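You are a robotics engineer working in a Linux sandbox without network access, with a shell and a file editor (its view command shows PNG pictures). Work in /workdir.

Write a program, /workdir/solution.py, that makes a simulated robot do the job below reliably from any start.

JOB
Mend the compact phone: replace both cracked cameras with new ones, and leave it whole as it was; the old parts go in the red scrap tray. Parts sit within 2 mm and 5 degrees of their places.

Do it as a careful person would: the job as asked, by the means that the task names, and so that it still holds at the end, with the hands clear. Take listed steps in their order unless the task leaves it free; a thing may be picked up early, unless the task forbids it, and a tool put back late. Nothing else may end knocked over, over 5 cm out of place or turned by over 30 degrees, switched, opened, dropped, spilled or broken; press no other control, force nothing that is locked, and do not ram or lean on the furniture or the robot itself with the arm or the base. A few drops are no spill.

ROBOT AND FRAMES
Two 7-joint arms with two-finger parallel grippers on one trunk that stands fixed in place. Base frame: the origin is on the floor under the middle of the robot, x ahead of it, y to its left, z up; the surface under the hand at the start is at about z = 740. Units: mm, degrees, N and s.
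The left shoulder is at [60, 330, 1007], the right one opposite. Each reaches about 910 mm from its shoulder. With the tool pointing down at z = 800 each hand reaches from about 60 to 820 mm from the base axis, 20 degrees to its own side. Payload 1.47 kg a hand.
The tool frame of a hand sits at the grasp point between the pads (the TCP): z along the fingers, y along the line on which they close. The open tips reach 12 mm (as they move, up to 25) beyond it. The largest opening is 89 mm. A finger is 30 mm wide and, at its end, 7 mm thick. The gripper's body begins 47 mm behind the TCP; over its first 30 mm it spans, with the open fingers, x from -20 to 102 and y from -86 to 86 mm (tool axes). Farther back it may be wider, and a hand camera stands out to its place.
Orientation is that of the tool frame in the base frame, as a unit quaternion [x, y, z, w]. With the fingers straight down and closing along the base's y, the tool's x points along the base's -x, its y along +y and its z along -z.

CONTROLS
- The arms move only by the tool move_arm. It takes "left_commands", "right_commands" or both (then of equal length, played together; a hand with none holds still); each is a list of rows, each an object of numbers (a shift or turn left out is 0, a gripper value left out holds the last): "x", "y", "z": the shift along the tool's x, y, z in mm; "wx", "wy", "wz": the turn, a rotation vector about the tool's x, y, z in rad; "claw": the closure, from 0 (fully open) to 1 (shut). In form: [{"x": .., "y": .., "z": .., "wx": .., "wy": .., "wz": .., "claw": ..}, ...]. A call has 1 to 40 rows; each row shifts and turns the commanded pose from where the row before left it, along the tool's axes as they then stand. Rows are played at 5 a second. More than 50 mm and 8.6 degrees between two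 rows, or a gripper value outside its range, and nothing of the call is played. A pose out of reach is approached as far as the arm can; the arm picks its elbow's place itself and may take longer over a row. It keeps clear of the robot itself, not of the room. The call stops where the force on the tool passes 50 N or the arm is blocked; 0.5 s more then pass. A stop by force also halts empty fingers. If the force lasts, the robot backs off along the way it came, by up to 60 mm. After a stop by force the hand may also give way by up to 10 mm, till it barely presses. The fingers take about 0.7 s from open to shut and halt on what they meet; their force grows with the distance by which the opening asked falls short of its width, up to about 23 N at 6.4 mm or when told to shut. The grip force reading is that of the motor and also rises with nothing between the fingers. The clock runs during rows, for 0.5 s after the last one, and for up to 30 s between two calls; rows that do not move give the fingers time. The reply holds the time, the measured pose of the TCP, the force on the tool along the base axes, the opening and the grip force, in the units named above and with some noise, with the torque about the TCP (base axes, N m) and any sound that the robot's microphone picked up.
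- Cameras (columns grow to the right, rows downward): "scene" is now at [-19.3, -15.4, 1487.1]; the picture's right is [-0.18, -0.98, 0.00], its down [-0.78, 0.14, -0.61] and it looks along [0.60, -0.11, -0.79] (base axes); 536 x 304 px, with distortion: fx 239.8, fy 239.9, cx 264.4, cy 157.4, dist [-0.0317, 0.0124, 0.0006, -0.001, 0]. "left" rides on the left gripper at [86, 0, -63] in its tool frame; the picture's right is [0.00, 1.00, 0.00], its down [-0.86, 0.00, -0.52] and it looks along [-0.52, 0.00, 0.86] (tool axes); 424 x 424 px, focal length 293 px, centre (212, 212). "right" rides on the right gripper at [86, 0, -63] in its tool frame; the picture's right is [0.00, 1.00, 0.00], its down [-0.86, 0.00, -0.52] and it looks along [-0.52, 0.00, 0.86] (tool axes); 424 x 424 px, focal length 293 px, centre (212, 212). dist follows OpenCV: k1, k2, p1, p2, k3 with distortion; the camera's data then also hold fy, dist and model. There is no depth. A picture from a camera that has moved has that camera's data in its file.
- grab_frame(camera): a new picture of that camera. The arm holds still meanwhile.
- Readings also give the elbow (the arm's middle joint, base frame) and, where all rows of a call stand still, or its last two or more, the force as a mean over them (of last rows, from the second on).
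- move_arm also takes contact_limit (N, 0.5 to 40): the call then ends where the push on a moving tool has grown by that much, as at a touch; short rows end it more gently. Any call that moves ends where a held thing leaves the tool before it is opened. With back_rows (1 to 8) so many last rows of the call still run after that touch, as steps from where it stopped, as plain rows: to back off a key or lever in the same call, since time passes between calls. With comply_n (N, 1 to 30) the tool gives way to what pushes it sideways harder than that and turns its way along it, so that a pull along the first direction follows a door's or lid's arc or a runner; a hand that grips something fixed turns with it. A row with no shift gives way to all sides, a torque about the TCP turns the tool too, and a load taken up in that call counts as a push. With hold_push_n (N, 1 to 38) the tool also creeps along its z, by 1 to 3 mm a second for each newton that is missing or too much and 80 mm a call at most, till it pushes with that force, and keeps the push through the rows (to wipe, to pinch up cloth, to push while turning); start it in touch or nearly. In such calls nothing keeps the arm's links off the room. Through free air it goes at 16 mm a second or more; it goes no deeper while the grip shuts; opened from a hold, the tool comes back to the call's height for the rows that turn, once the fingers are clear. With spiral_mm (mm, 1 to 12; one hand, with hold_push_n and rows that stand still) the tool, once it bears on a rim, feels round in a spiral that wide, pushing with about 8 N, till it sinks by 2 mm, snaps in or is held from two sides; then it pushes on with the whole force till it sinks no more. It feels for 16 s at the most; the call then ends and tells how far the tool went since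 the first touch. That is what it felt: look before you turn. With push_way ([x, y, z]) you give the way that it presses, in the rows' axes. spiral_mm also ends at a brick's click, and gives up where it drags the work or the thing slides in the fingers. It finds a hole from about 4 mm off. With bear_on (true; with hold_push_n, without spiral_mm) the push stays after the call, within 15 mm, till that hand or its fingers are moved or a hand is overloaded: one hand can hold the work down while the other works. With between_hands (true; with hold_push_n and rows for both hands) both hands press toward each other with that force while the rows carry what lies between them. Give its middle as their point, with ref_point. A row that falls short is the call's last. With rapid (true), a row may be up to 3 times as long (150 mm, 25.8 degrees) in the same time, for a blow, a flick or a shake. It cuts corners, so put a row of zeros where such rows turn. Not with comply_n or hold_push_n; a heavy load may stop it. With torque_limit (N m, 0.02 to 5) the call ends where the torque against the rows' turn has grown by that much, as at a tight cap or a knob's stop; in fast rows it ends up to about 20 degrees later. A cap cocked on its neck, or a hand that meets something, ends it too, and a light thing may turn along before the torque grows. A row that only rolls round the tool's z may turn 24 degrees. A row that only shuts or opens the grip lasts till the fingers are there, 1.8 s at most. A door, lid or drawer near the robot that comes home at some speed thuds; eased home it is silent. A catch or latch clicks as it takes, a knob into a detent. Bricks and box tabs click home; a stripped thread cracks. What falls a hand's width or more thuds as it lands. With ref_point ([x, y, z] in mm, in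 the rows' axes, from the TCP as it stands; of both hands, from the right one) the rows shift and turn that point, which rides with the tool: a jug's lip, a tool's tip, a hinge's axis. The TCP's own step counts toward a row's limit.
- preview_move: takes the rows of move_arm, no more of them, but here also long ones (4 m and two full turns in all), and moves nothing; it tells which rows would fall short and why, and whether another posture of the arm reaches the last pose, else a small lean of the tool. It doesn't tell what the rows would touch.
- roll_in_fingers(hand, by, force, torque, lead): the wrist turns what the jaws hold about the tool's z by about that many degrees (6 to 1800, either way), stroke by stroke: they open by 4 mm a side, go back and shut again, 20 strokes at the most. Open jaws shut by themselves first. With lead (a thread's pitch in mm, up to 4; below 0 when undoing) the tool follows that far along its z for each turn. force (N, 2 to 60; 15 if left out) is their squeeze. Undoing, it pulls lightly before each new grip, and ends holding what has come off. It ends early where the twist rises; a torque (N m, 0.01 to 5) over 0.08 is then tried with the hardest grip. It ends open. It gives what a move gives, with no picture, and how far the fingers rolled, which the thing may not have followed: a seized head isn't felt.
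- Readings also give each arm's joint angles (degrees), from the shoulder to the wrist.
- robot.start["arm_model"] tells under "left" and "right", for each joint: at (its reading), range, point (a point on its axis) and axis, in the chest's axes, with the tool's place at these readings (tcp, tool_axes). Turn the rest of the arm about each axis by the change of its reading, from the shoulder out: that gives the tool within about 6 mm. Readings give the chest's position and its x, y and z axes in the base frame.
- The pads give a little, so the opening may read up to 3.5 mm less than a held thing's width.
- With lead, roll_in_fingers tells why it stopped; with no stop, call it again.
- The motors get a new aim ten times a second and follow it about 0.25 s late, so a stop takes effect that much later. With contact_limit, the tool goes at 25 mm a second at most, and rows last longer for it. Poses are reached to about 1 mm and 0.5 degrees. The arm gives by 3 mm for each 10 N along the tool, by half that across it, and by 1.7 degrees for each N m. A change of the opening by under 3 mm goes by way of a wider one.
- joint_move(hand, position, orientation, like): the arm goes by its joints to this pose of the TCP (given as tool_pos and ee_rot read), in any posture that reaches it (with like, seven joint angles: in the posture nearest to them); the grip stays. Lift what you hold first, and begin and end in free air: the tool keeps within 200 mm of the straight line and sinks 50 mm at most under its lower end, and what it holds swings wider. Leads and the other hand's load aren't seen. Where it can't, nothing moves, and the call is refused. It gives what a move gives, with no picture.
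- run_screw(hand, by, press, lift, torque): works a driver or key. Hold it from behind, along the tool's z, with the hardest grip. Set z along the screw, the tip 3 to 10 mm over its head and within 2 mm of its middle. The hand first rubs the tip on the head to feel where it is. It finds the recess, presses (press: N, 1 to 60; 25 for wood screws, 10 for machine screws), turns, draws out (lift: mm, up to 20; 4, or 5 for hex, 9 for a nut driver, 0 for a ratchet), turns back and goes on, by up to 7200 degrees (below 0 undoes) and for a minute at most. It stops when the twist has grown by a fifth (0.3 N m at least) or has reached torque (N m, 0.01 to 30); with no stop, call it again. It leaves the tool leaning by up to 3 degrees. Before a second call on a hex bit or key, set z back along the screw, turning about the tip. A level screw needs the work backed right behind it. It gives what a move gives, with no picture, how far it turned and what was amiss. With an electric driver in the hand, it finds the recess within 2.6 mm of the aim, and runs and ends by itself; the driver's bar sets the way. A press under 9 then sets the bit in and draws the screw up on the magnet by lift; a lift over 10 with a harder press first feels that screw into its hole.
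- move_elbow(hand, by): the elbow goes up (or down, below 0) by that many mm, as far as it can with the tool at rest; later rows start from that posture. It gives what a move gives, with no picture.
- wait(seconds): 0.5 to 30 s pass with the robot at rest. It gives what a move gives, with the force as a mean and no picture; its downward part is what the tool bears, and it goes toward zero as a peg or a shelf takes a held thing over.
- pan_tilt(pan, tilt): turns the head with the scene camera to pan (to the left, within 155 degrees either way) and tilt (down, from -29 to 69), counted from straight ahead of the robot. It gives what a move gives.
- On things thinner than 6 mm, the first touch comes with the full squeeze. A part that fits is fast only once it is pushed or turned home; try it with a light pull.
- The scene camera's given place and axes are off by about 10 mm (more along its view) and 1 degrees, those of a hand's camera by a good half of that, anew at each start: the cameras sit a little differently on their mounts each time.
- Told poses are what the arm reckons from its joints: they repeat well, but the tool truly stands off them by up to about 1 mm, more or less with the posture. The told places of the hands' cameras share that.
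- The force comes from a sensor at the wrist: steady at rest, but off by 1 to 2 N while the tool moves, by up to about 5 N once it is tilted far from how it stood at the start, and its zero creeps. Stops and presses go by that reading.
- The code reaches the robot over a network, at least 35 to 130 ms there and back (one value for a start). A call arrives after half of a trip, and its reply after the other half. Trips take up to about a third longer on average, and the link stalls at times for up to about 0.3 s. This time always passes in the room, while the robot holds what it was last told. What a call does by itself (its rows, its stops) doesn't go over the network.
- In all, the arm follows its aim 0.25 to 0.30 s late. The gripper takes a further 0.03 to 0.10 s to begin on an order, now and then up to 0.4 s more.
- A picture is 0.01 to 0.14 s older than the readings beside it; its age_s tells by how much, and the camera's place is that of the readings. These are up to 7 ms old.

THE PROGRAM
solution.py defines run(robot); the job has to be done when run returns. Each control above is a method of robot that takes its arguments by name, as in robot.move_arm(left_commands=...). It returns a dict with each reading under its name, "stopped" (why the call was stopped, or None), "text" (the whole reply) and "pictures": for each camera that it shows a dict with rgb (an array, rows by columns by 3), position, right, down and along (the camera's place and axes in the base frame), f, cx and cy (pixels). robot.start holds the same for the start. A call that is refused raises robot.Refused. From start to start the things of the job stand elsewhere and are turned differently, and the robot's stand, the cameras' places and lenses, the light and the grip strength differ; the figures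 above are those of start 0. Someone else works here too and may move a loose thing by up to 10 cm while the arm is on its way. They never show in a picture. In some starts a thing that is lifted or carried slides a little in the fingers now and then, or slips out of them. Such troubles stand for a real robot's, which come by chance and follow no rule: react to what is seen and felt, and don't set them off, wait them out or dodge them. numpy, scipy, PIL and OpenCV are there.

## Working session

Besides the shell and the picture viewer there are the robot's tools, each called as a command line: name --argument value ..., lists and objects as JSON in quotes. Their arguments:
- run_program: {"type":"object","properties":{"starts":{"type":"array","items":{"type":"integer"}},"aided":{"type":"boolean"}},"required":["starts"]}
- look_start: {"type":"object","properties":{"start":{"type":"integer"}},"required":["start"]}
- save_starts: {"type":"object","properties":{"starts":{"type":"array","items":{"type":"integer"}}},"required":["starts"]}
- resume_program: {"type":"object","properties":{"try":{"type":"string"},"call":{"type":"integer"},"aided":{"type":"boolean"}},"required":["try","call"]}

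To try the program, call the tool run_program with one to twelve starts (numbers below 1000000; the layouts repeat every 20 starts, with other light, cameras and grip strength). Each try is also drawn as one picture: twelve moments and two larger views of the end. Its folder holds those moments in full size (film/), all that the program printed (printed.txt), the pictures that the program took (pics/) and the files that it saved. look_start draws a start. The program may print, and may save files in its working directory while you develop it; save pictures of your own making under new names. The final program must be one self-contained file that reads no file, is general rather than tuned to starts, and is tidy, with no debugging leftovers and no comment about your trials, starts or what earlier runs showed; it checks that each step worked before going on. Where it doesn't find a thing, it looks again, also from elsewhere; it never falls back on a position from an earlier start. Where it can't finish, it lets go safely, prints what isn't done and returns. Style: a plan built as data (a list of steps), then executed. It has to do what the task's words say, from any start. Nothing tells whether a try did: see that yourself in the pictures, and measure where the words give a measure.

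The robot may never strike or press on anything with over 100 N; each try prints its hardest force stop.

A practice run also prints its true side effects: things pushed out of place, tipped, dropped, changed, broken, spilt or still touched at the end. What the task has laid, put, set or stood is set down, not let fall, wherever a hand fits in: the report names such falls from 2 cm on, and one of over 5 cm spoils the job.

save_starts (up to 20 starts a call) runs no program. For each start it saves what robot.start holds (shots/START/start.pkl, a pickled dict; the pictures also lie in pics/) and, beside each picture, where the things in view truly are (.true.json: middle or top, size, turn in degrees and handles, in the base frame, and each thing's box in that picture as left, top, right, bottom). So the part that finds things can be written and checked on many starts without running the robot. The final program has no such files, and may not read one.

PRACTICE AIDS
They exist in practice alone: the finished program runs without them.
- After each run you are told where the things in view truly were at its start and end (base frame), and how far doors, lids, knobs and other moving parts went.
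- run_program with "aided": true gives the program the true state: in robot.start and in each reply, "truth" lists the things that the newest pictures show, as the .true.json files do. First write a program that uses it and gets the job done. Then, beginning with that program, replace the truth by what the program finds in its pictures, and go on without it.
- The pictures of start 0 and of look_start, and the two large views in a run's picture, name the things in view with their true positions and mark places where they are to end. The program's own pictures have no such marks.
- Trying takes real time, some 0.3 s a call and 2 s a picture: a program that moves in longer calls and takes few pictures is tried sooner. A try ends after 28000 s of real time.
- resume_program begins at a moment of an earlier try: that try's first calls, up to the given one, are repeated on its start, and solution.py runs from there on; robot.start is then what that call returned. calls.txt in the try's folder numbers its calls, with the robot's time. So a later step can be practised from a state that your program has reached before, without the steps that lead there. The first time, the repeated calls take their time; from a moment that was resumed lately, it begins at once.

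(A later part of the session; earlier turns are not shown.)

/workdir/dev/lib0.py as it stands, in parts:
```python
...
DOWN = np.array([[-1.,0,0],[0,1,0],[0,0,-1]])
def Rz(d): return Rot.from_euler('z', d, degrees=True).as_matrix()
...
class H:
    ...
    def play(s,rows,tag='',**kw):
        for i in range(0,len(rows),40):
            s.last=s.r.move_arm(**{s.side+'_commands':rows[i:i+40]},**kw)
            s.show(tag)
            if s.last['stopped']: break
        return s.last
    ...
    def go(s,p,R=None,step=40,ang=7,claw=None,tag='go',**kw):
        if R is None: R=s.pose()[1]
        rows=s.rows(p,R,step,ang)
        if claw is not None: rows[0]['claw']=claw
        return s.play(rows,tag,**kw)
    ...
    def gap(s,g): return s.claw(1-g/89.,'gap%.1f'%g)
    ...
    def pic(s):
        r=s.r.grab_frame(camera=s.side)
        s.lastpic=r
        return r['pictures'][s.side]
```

View /workdir/pics/m0.png

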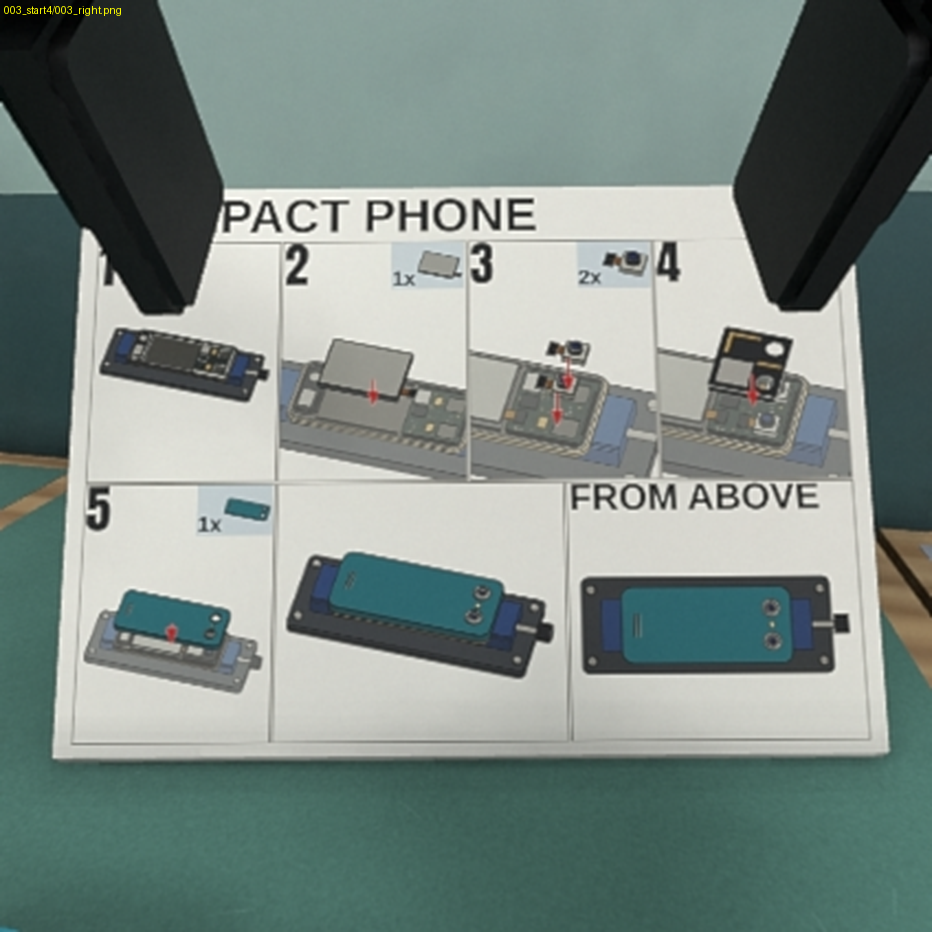

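View /workdir/pics/m1.png

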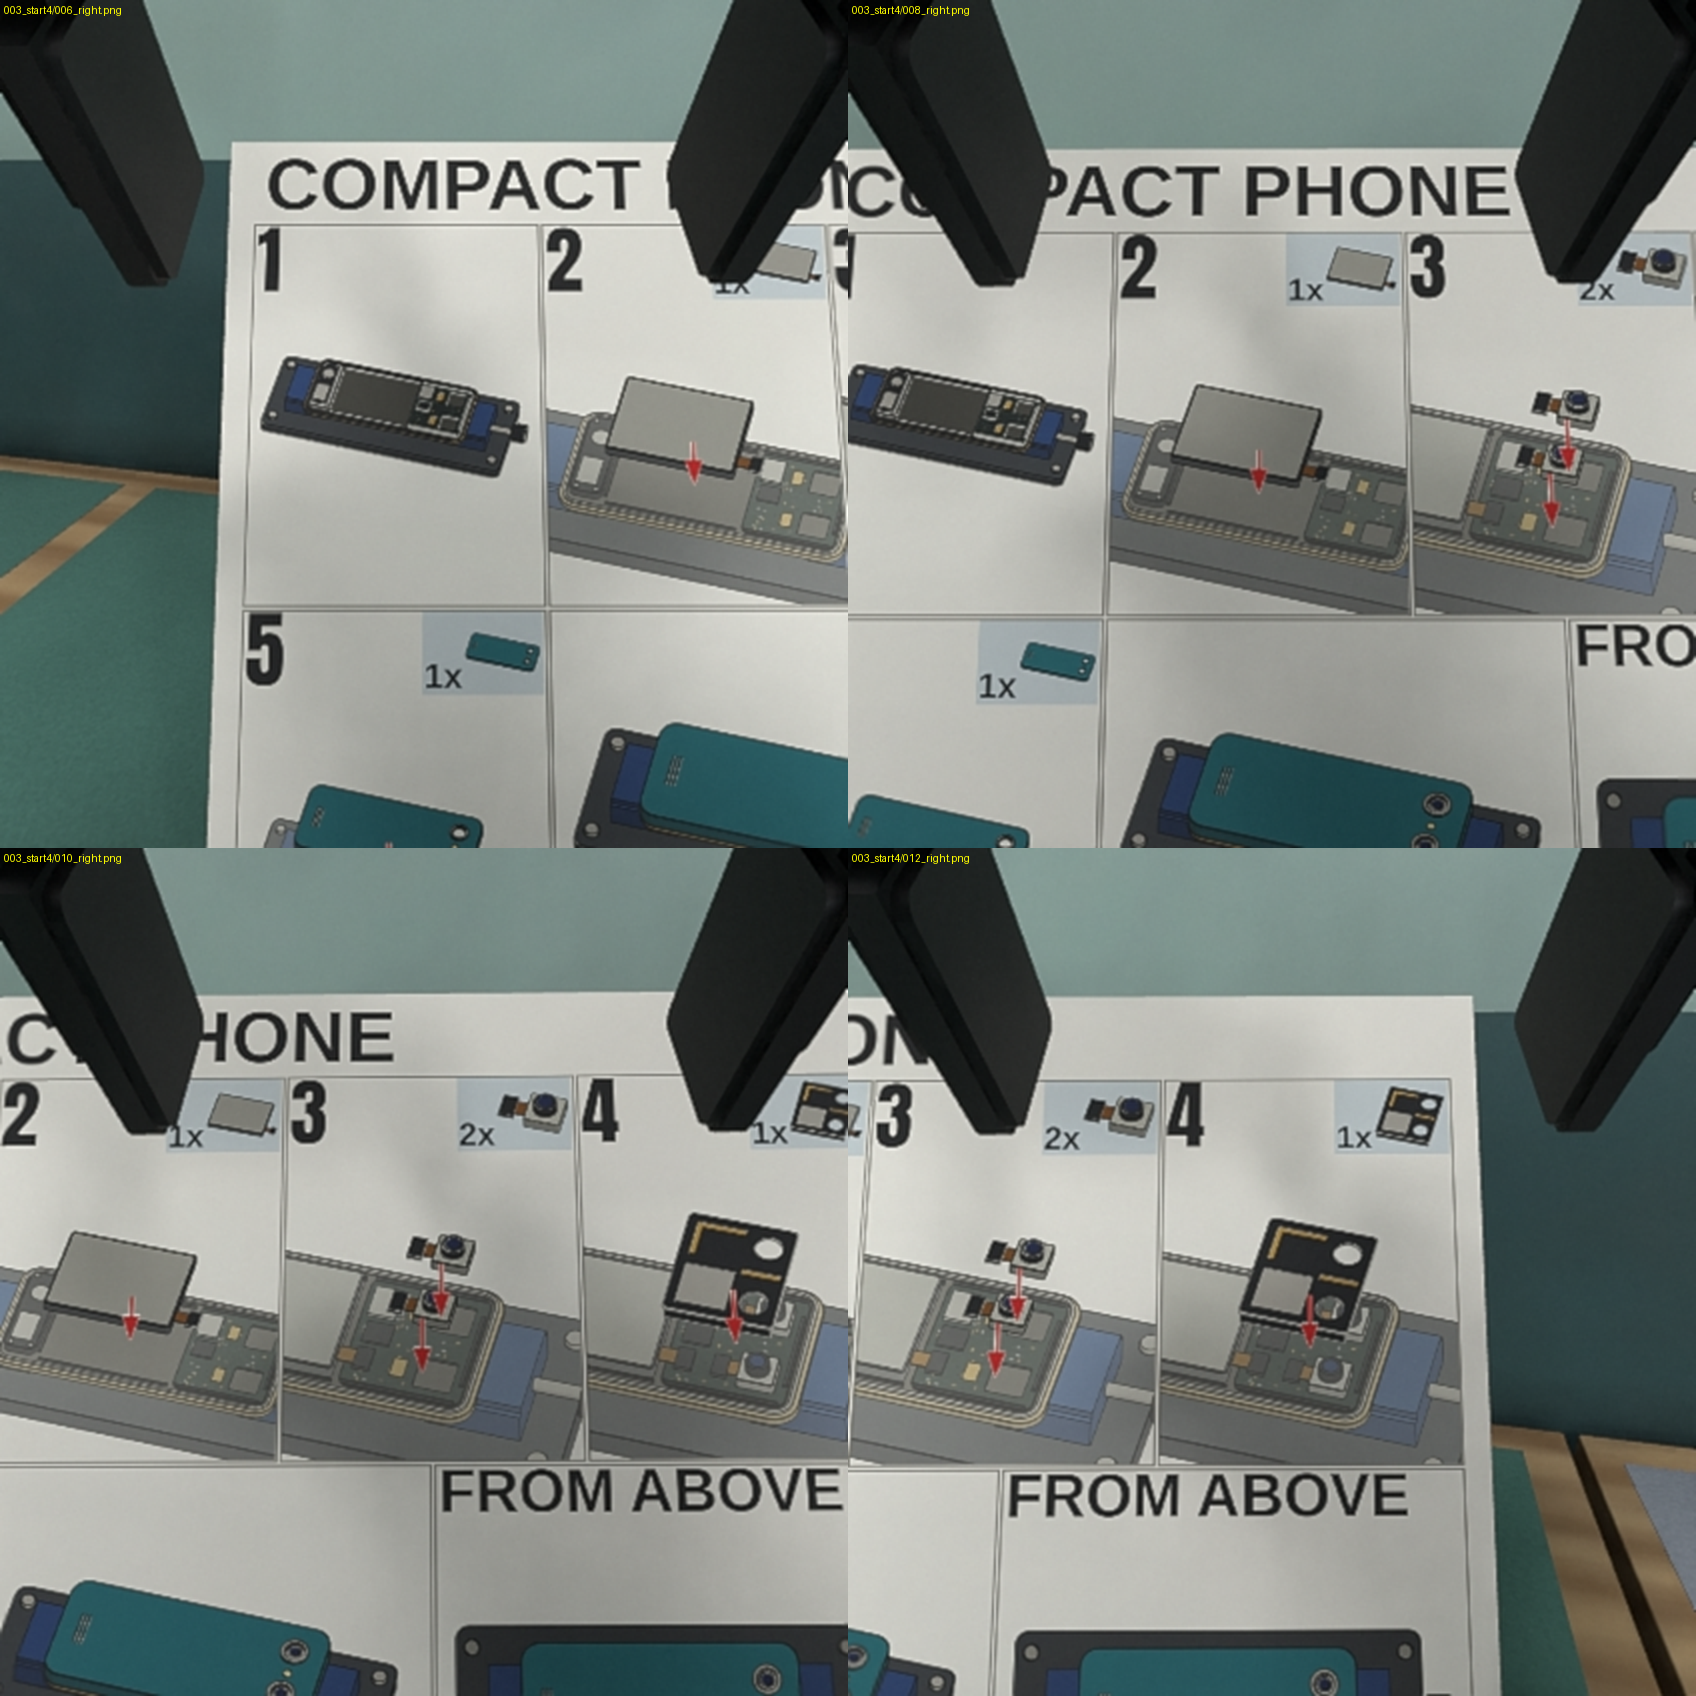

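View /workdir/pics/m3.png

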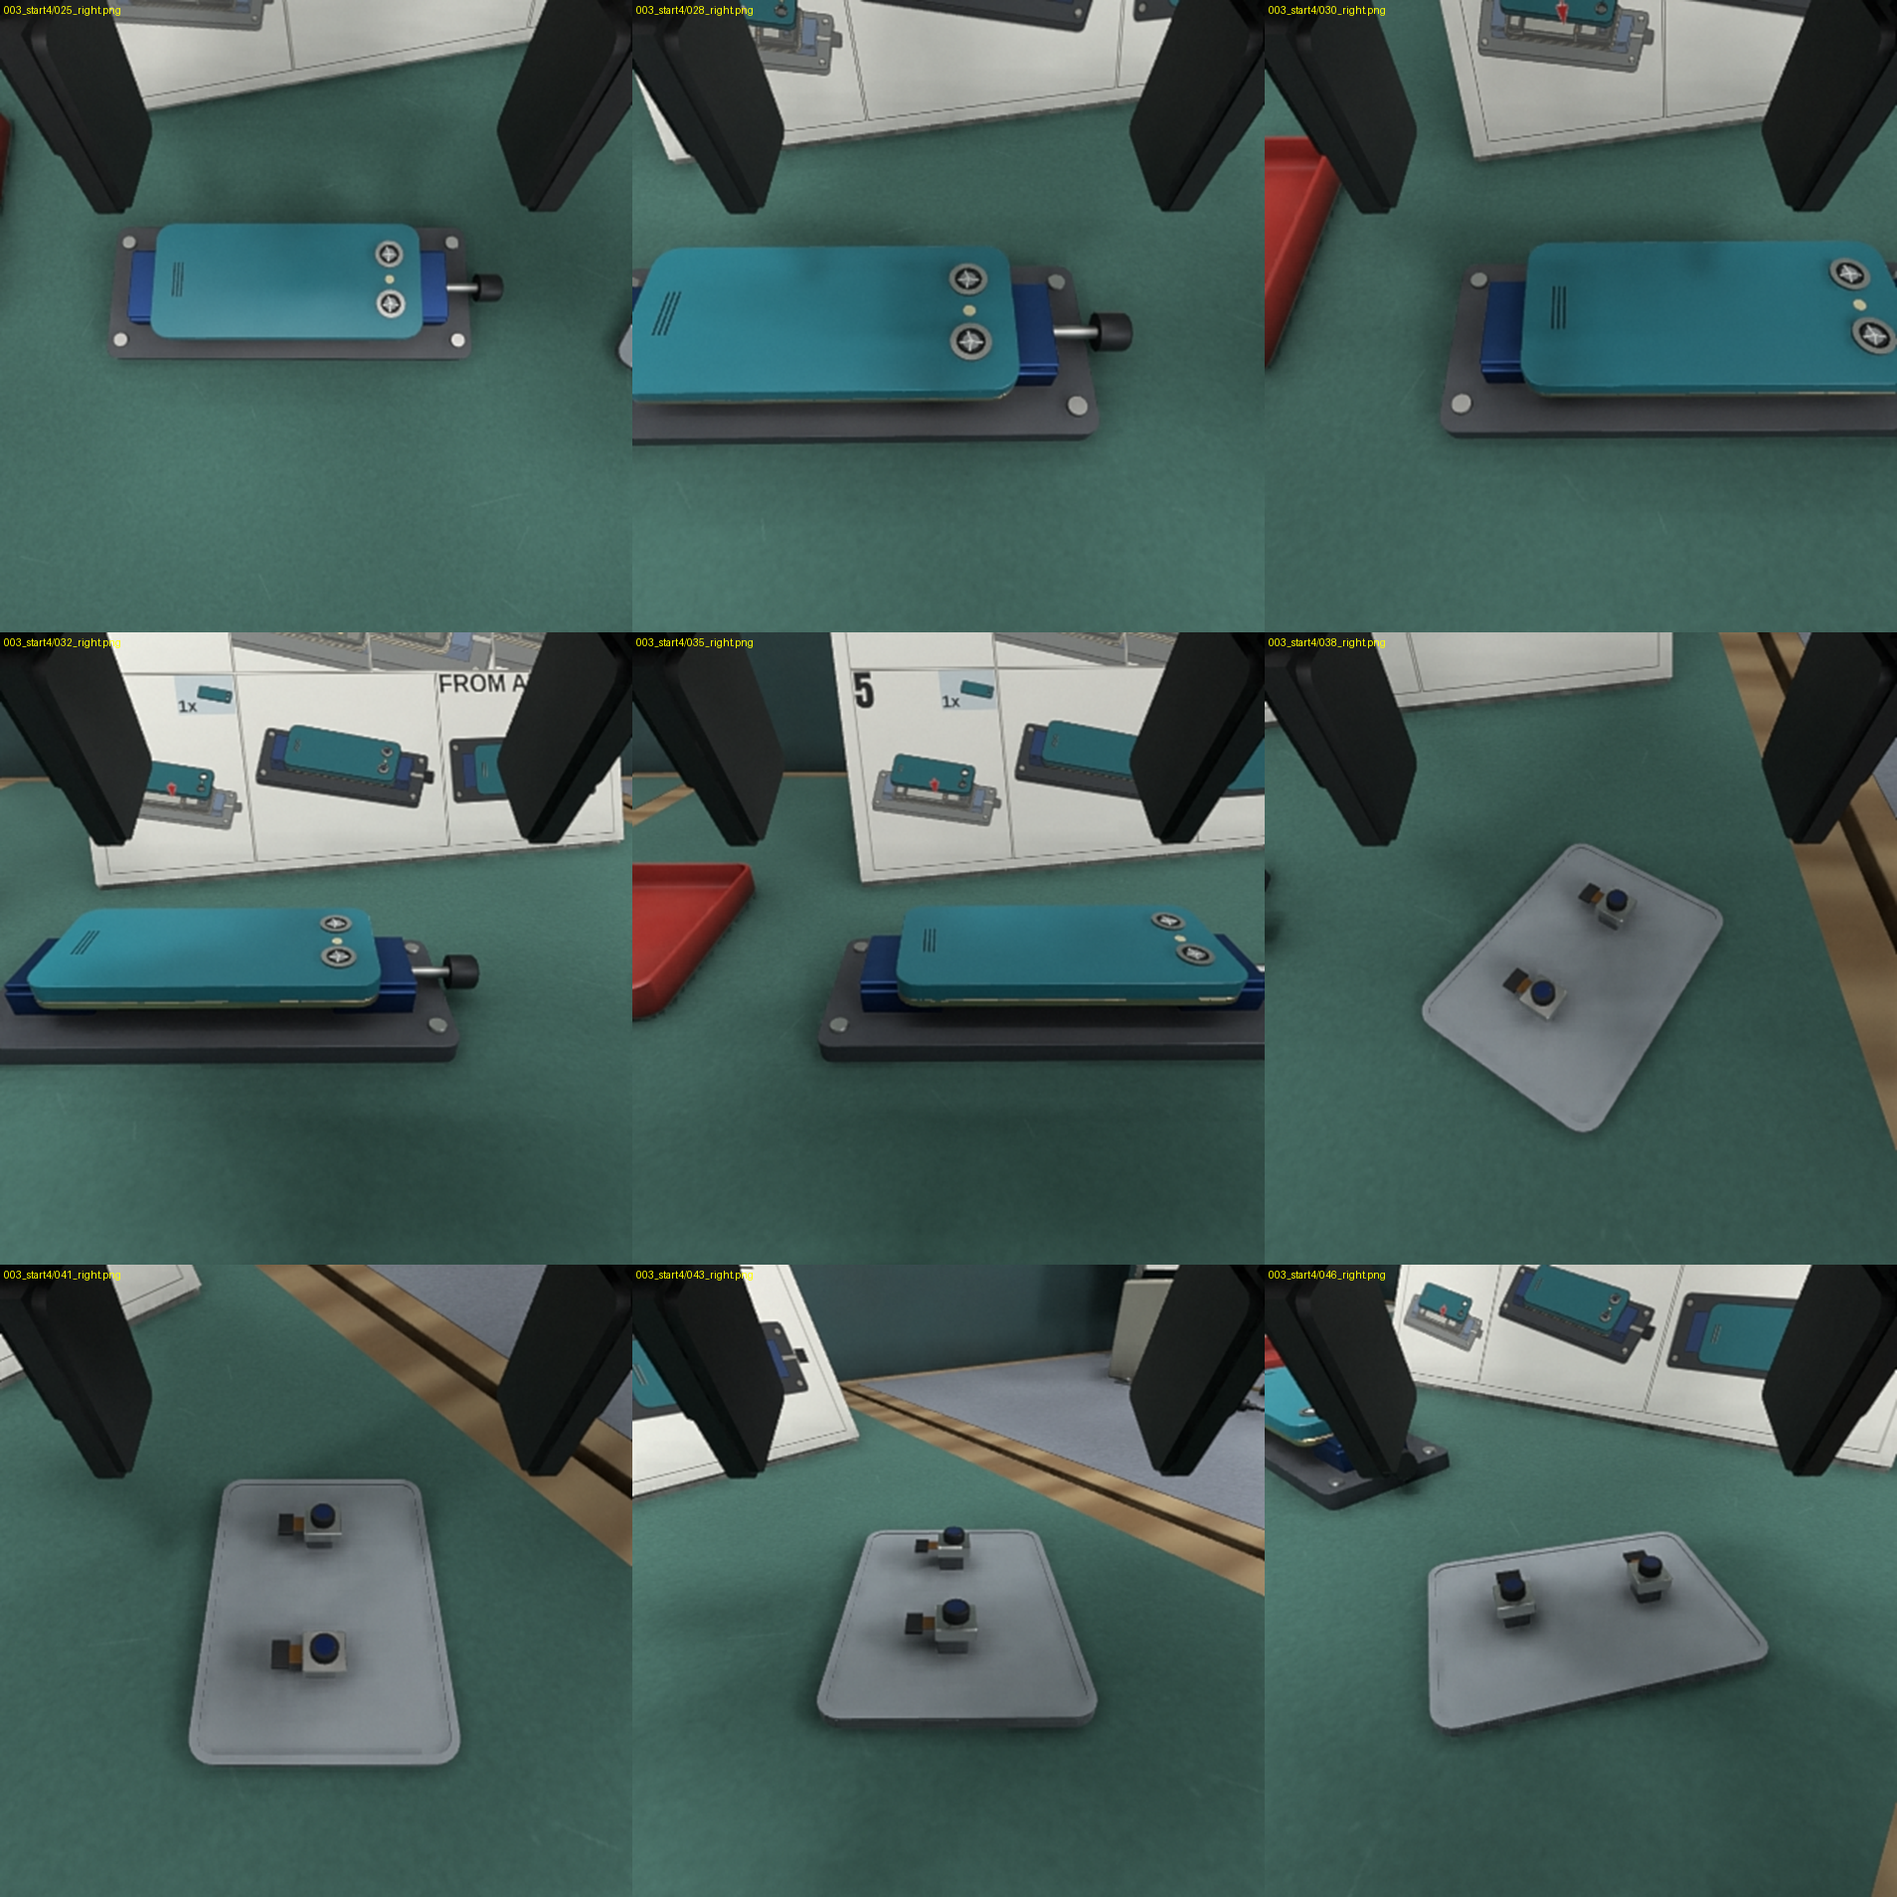

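```bash
cd /workdir; python3 -c "
import pickle,numpy as np
from scipy.spatial.transform import Rotation as Rot
for s in range(20):
    d=pickle.load(open(f'shots/{s}/start.pkl','rb'))
    o=[]
    for h in ['left','right']:
        p=d['pictures'][h]; R=Rot.from_quat(d[h+'_ee_rot']).as_matrix()
        o+=[np.round(R.T@(p['position']-d[h+'_tool_pos']),1),np.round(R.T@p['along'],3),np.round(R.T@p['right'],3),p['f'],p['cx'],p['cy'],p.get('dist'),d[h+'_tool_pos']]
    print(s,*o, d['pictures']['scene']['f'],d['pictures']['scene']['position'])
"
cat > dev/e2.py <<'EOF'
def run(robot):
    h=H(robot,'right'); l=H(robot,'left')
    l.go([400,330,1050],DOWN)
    h.last=l.last
    R=Rz(-90)@DOWN
    h.go([500,-100,900],R)
    for g in (89,70,60,50,35,20,13,0):
        h.go([500,-100,775],R)
        h.gap(g)
        h.play([{}]*3,'still')
        h.play([dict(z=1.0)]*30,'touch',contact_limit=2)
        h.play([{}]*3,'still')
        h.pic()
    h.go([500,-100,800],R)
    for i in range(6): h.play([{}],'zero')
    for i in range(6): h.play([dict(x=0.3)],'x.3')
    for i in range(6): h.play([dict(y=0.3)],'y.3')
    for i in range(6): h.play([dict(z=0.3)],'z.3')
    for i in range(6): h.play([dict(wz=0.004)],'wz')
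    for i in range(3):
        h.play([dict(x=30)],'x30'); h.play([{}],'zero'); h.play([dict(x=-30)],'x-30');  h.play([{}],'zero')
    for i in range(3):
        h.play([dict(y=30)],'y30'); h.play([{}],'zero'); h.play([dict(y=-30)],'y-30');  h.play([{}],'zero')
EOF
cat dev/lib0.py dev/e2.py > solution.py
```

```text
0 [ 85.8  -0.4 -63.1] [-0.518 -0.     0.856] [0. 1. 0.] 293.4 212.0 212.0 None [381.3, 87.8, 1067.4] [ 87.2   0.1 -62.4] [-0.516 -0.001  0.856] [-0.001  1.     0.001] 293.4 212.0 212.0 None [371.8, -275.8, 1095.4] 239.8 [ -19.3  -15.4 1487.1]
1 [ 85.8   0.  -63. ] [-0.517 -0.001  0.856] [0.    1.    0.001] 293.4 212.0 212.0 None [524.0, 97.4, 1016.6] [ 86.3  -0.9 -62.9] [-0.517 -0.001  0.856] [0.001 1.    0.002] 293.4 212.0 212.0 None [461.8, -313.5, 1017.3] 266.5 [ -14.8  -16.7 1493.5]
2 [ 86.2   0.9 -63.4] [-0.518 -0.002  0.856] [-0.002  1.     0.001] 293.4 212.0 212.0 None [371.2, 124.7, 1090.9] [ 85.4  -1.2 -62.8] [-0.517 -0.002  0.856] [-0.001  1.     0.001] 293.4 212.0 212.0 None [381.4, -261.5, 1069.2] 205.3 [ -14.3    2.3 1491.9]
3 [ 86.7   0.5 -63.3] [-0.518  0.     0.855] [-0.001  1.    -0.001] 293.4 212.0 212.0 None [431.1, 168.7, 1008.2] [ 84.9  -0.2 -62.6] [-0.518  0.001  0.856] [-0.     1.    -0.001] 293.4 212.0 212.0 None [435.8, -155.4, 1064.6] 216.6 [ -14.    12.1 1493.5]
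4 [ 86.4   0.4 -63.2] [-0.518 -0.002  0.855] [0.002 1.    0.004] 293.4 212.0 212.0 None [380.5, 91.3, 1065.4] [ 85.6  -0.5 -62.8] [-0.518 -0.002  0.855] [0.    1.    0.002] 293.4 212.0 212.0 None [504.8, -253.7, 999.6] 229.1 [ -13.8  -10.7 1493.6]
5 [ 86.6  -0.1 -63.2] [-0.517 -0.001  0.856] [-0.001  1.     0.   ] 293.4 212.0 212.0 None [431.8, 166.2, 1020.4] [ 85.1   0.8 -62.4] [-0.518  0.     0.856] [-0.  1. -0.] 293.4 212.0 212.0 None [405.0, -222.9, 1080.3] 252.3 [  -6.8  -21.2 1508.4]
6 [ 86.2  -0.6 -63. ] [-0.518 -0.002  0.855] [-0.001  1.     0.002] 293.4 212.0 212.0 None [440.8, 141.3, 987.6] [ 86.6   1.  -62.6] [-0.518 -0.001  0.855] [-0.     1.     0.001] 293.4 212.0 212.0 None [413.3, -209.2, 1093.7] 237.5 [ -14.5   -6.2 1491.9]
7 [ 85.7  -0.4 -63.2] [-0.517 -0.001  0.856] [0.001 1.    0.001] 293.4 212.0 212.0 None [462.5, 19.5, 992.5] [ 87.1   0.3 -62.4] [-0.517 -0.001  0.856] [-0.     1.     0.001] 293.4 212.0 212.0 None [409.1, -270.0, 1095.8] 213.4 [  -4.7   18.  1511.8]
8 [ 86.8  -0.2 -63.3] [-0.518 -0.     0.855] [-0.  1.  0.] 293.4 212.0 212.0 None [445.0, 127.7, 1051.8] [ 85.5   1.1 -62.7] [-0.519 -0.     0.855] [0.001 1.    0.001] 293.4 212.0 212.0 None [401.9, -229.9, 1040.2] 206.8 [ -11.6    1.9 1496. ]
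9 [ 86.7   0.3 -63.1] [-0.516 -0.001  0.856] [-0.     1.     0.001] 293.4 212.0 212.0 None [378.0, 104.5, 1066.9] [ 85.4   0.  -62.6] [-0.518 -0.001  0.856] [-0.     1.     0.001] 293.4 212.0 212.0 None [396.8, -238.1, 1070.0] 225.9 [-1.3300e+01 -1.3000e+00  1.4934e+03]
10 [ 86.4  -0.4 -63.5] [-0.517 -0.001  0.856] [-0.001  1.     0.001] 293.4 212.0 212.0 None [368.7, 131.2, 1079.6] [ 85.6   0.8 -62.9] [-0.516 -0.002  0.857] [-0.001  1.     0.002] 293.4 212.0 212.0 None [417.6, -198.1, 1085.8] 193.3 [ -12.5    6.9 1495. ]
11 [ 86.6   0.6 -62.9] [-0.517 -0.001  0.856] [-0.     1.     0.001] 293.4 212.0 212.0 None [379.6, 94.0, 1057.9] [ 85.3   0.8 -63.1] [-0.516  0.     0.856] [-0.001  1.    -0.001] 293.4 212.0 212.0 None [382.0, -261.5, 1091.7] 200.9 [ -16.3  -15.9 1491.2]
12 [ 86.3   0.5 -63.4] [-0.517  0.001  0.856] [ 0.001  1.    -0.   ] 293.4 212.0 212.0 None [457.2, 71.0, 991.0] [ 85.9  -0.8 -62.7] [-0.517  0.001  0.856] [ 0.     1.    -0.001] 293.4 212.0 212.0 None [392.8, -244.6, 1075.7] 196.4 [ -19.6    3.2 1485.2]
13 [ 85.5   0.2 -63.1] [-0.516  0.     0.857] [0.001 1.    0.   ] 293.4 212.0 212.0 None [440.9, 140.8, 997.5] [ 86.8  -1.3 -62.4] [-0.516 -0.     0.857] [0.001 1.    0.001] 293.4 212.0 212.0 None [394.9, -240.5, 1086.8] 248.3 [ -19.3   10.6 1486.3]
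14 [ 86.3   0.2 -63.5] [-0.516  0.001  0.857] [-0.     1.    -0.002] 293.4 212.0 212.0 None [389.1, 43.6, 1087.1] [ 85.9  -1.2 -62.6] [-0.517  0.002  0.856] [ 0.     1.    -0.002] 293.4 212.0 212.0 None [382.7, -260.2, 1095.5] 223.2 [ -15.1  -12.6 1492.2]
15 [ 85.5  -0.5 -63.3] [-0.518  0.     0.856] [ 0.  1. -0.] 293.4 212.0 212.0 None [452.8, 93.5, 1042.6] [ 87.5   0.2 -62.5] [-0.518  0.001  0.855] [ 0.002  1.    -0.   ] 293.4 212.0 212.0 None [424.8, -391.5, 1012.2] 211.7 [ -13.    -6.4 1494.2]
16 [ 86.    0.6 -63.3] [-0.517  0.     0.856] [0.001 1.    0.001] 293.4 212.0 212.0 None [446.3, 121.6, 989.2] [ 85.5  -1.5 -62.4] [-0.516 -0.001  0.856] [0.    1.    0.001] 293.4 212.0 212.0 None [414.4, -206.0, 1038.6] 242.2 [-1.1200e+01  8.0000e-01  1.4966e+03]
17 [ 86.2  -0.5 -63.5] [-0.518 -0.002  0.856] [-0.001  1.     0.001] 293.4 212.0 212.0 None [443.3, 133.0, 993.9] [ 86.7   0.7 -62.7] [-0.517 -0.001  0.856] [-0.001  1.     0.001] 293.4 212.0 212.0 None [529.5, -336.6, 990.7] 260.8 [ -14.8   10.1 1492. ]
18 [ 86.4   0.1 -63.1] [-0.518  0.002  0.855] [ 0.003  1.    -0.   ] 293.4 212.0 212.0 None [366.9, 136.4, 1087.0] [ 85.7   0.6 -62.8] [-0.518  0.     0.856] [0.002 1.    0.001] 293.4 212.0 212.0 None [409.0, -216.3, 1053.1] 226.9 [ -15.6   -8.5 1490.6]
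19 [ 86.2   0.3 -63.1] [-0.519  0.002  0.855] [ 0.001  1.    -0.001] 293.4 212.0 212.0 None [388.7, 49.2, 1050.5] [ 85.6  -1.4 -62.4] [-0.518  0.002  0.855] [ 0.001  1.    -0.002] 293.4 212.0 212.0 None [367.3, -281.4, 1095.2] 225.9 [-1.490e+01  1.200e+00  1.491e+03]
```

run_program --starts '[4]' --aided true

```text
start 4: the program ran to its end; ended at 118 s after 105 calls; force stops 0; side effects: none; picture: runs/004_start4/film.png
truly, at the start (base frame, mm): fresh camera middle [599.0, -277.0, 755.0], turned -124.0 degrees; fresh camera middle [640.0, -305.0, 755.0], turned -124.0 degrees; back cover middle [630.0, -50.0, 771.0], turned -90.0 degrees; cracked camera middle [617.0, -97.0, 771.0], turned -90.0 degrees; cracked camera middle [643.0, -97.0, 771.0], turned -90.0 degrees; mend scrap top [680.0, 185.0, 744.0], turned -90.0 degrees; spares board middle [617.0, -295.0, 745.0], turned -124.0 degrees; compact phone leaflet middle [882.0, -130.0, 873.0], turned -78.0 degrees; red scrap tray middle [680.0, 185.0, 750.0], turned -90.0 degrees
truly, at the end (base frame, mm): back cover middle [630.0, -50.0, 771.0], turned -90.0 degrees; mend scrap top [680.0, 185.0, 744.0], turned -90.0 degrees; spares board middle [617.0, -295.0, 745.0], turned -124.0 degrees; red scrap tray middle [680.0, 185.0, 750.0], turned -90.0 degrees; front cover middle [538.0, 460.0, 749.0], turned -90.0 degrees; compact phone leaflet middle [882.0, -130.0, 873.0], turned -78.0 degrees; screen window middle [620.0, 428.0, 752.0], turned -90.0 degrees; fascia parts board middle [610.0, 460.0, 745.0], turned -90.0 degrees; number keypad middle [620.0, 496.0, 754.0], turned -90.0 degrees; call keypad middle [695.0, 418.0, 754.0], turned -90.0 degrees; small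 screen middle [695.0, 488.0, 753.0], turned -90.0 degrees
0.0, -0.1] T [-0.01, 0.05, 0.0] gap 0.0 22.2 None ["right joints allow a turn about the tool's z of: [280.0, -110.0]"]
zero t=107.8 [501.7 -97.3 797.6] [  0.    -0.32 -91.3 ] F [0.4, -0.1, 0.1] T [0.01, 0.05, 0.0] gap 0.0 22.8 None ["right joints allow a turn about the tool's z of: [280.0, -110.0]"]
y30 t=108.7 [532.  -98.  797.6] [ -0.16  -0.33 -91.3 ] F [0.5, 0.2, 0.0] T [-0.04, 0.05, 0.0] gap 0.0 22.8 None ["right joints allow a turn about the tool's z of: [280.0, -110.0]"]
zero t=109.5 [531.8 -98.3 797.4] [  0.    -0.32 -91.46] F [0.2, 0.3, 0.2] T [-0.05, 0.01, 0.0] gap 0.0 22.2 None ["right joints allow a turn about the tool's z of: [280.0, -110.0]"]
y-30 t=110.5 [501.8 -97.7 797.9] [  0.    -0.16 -91.3 ] F [0.1, 0.1, -0.2] T [-0.02, 0.0, 0.0] gap 0.0 22.5 None ["right joints allow a turn about the tool's z of: [280.0, -110.0]"]
zero t=111.3 [502.  -97.7 797.7] [  0.    -0.32 -91.46] F [0.4, -0.2, -0.2] T [0.02, 0.04, -0.01] gap 0.0 22.3 None ["right joints allow a turn about the tool's z of: [280.0, -110.0]"]
y30 t=112.2 [531.6 -97.6 797.8] [ -0.16  -0.33 -91.3 ] F [0.1, -0.2, 0.3] T [0.04, 0.0, -0.01] gap 0.0 22.7 None ["right joints allow a turn about the tool's z of: [280.0, -110.0]"]
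zero t=113.0 [531.5 -98.2 798. ] [  0.    -0.32 -91.46] F [0.2, -0.6, 0.1] T [0.08, 0.02, -0.01] gap 0.0 22.1 None ["right joints allow a turn about the tool's z of: [280.0, -110.0]"]
y-30 t=113.8 [501.8 -98.4 798.4] [  0.16  -0.16 -91.46] F [0.4, 0.1, 0.2] T [-0.03, 0.05, 0.0] gap 0.0 22.9 None ["right joints allow a turn about the tool's z of: [280.0, -110.0]"]
zero t=114.7 [502.  -98.  798.2] [  0.    -0.32 -91.46] F [0.5, 0.0, -0.2] T [0.0, 0.06, 0.0] gap 0.0 22.2 None ["right joints allow a turn about the tool's z of: [280.0, -110.0]"]
y30 t=115.5 [531.9 -98.2 798.3] [-8.00e-02 -2.40e-01 -9.13e+01] F [0.2, 0.2, 0.0] T [-0.02, 0.01, 0.0] gap 0.0 22.3 None ["right joints allow a turn about the tool's z of: [280.0, -110.0]"]
zero t=116.3 [531.5 -98.6 798.3] [  0.    -0.32 -91.46] F [0.4, -0.2, 0.0] T [0.02, 0.04, 0.0] gap 0.0 22.2 None ["right joints allow a turn about the tool's z of: [280.0, -110.0]"]
y-30 t=117.2 [501.4 -98.  797.8] [  0.    -0.16 -91.46] F [0.1, -0.2, 0.3] T [0.02, 0.01, -0.01] gap 0.0 22.2 None ["right joints allow a turn about the tool's z of: [280.0, -110.0]"]
zero t=118.0 [501.7 -97.7 797.8] [  0.    -0.32 -91.3 ] F [0.2, 0.1, 0.5] T [-0.02, 0.02, -0.01] gap 0.0 22.5 None ["right joints allow a turn about the tool's z of: [280.0, -110.0]"]
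```

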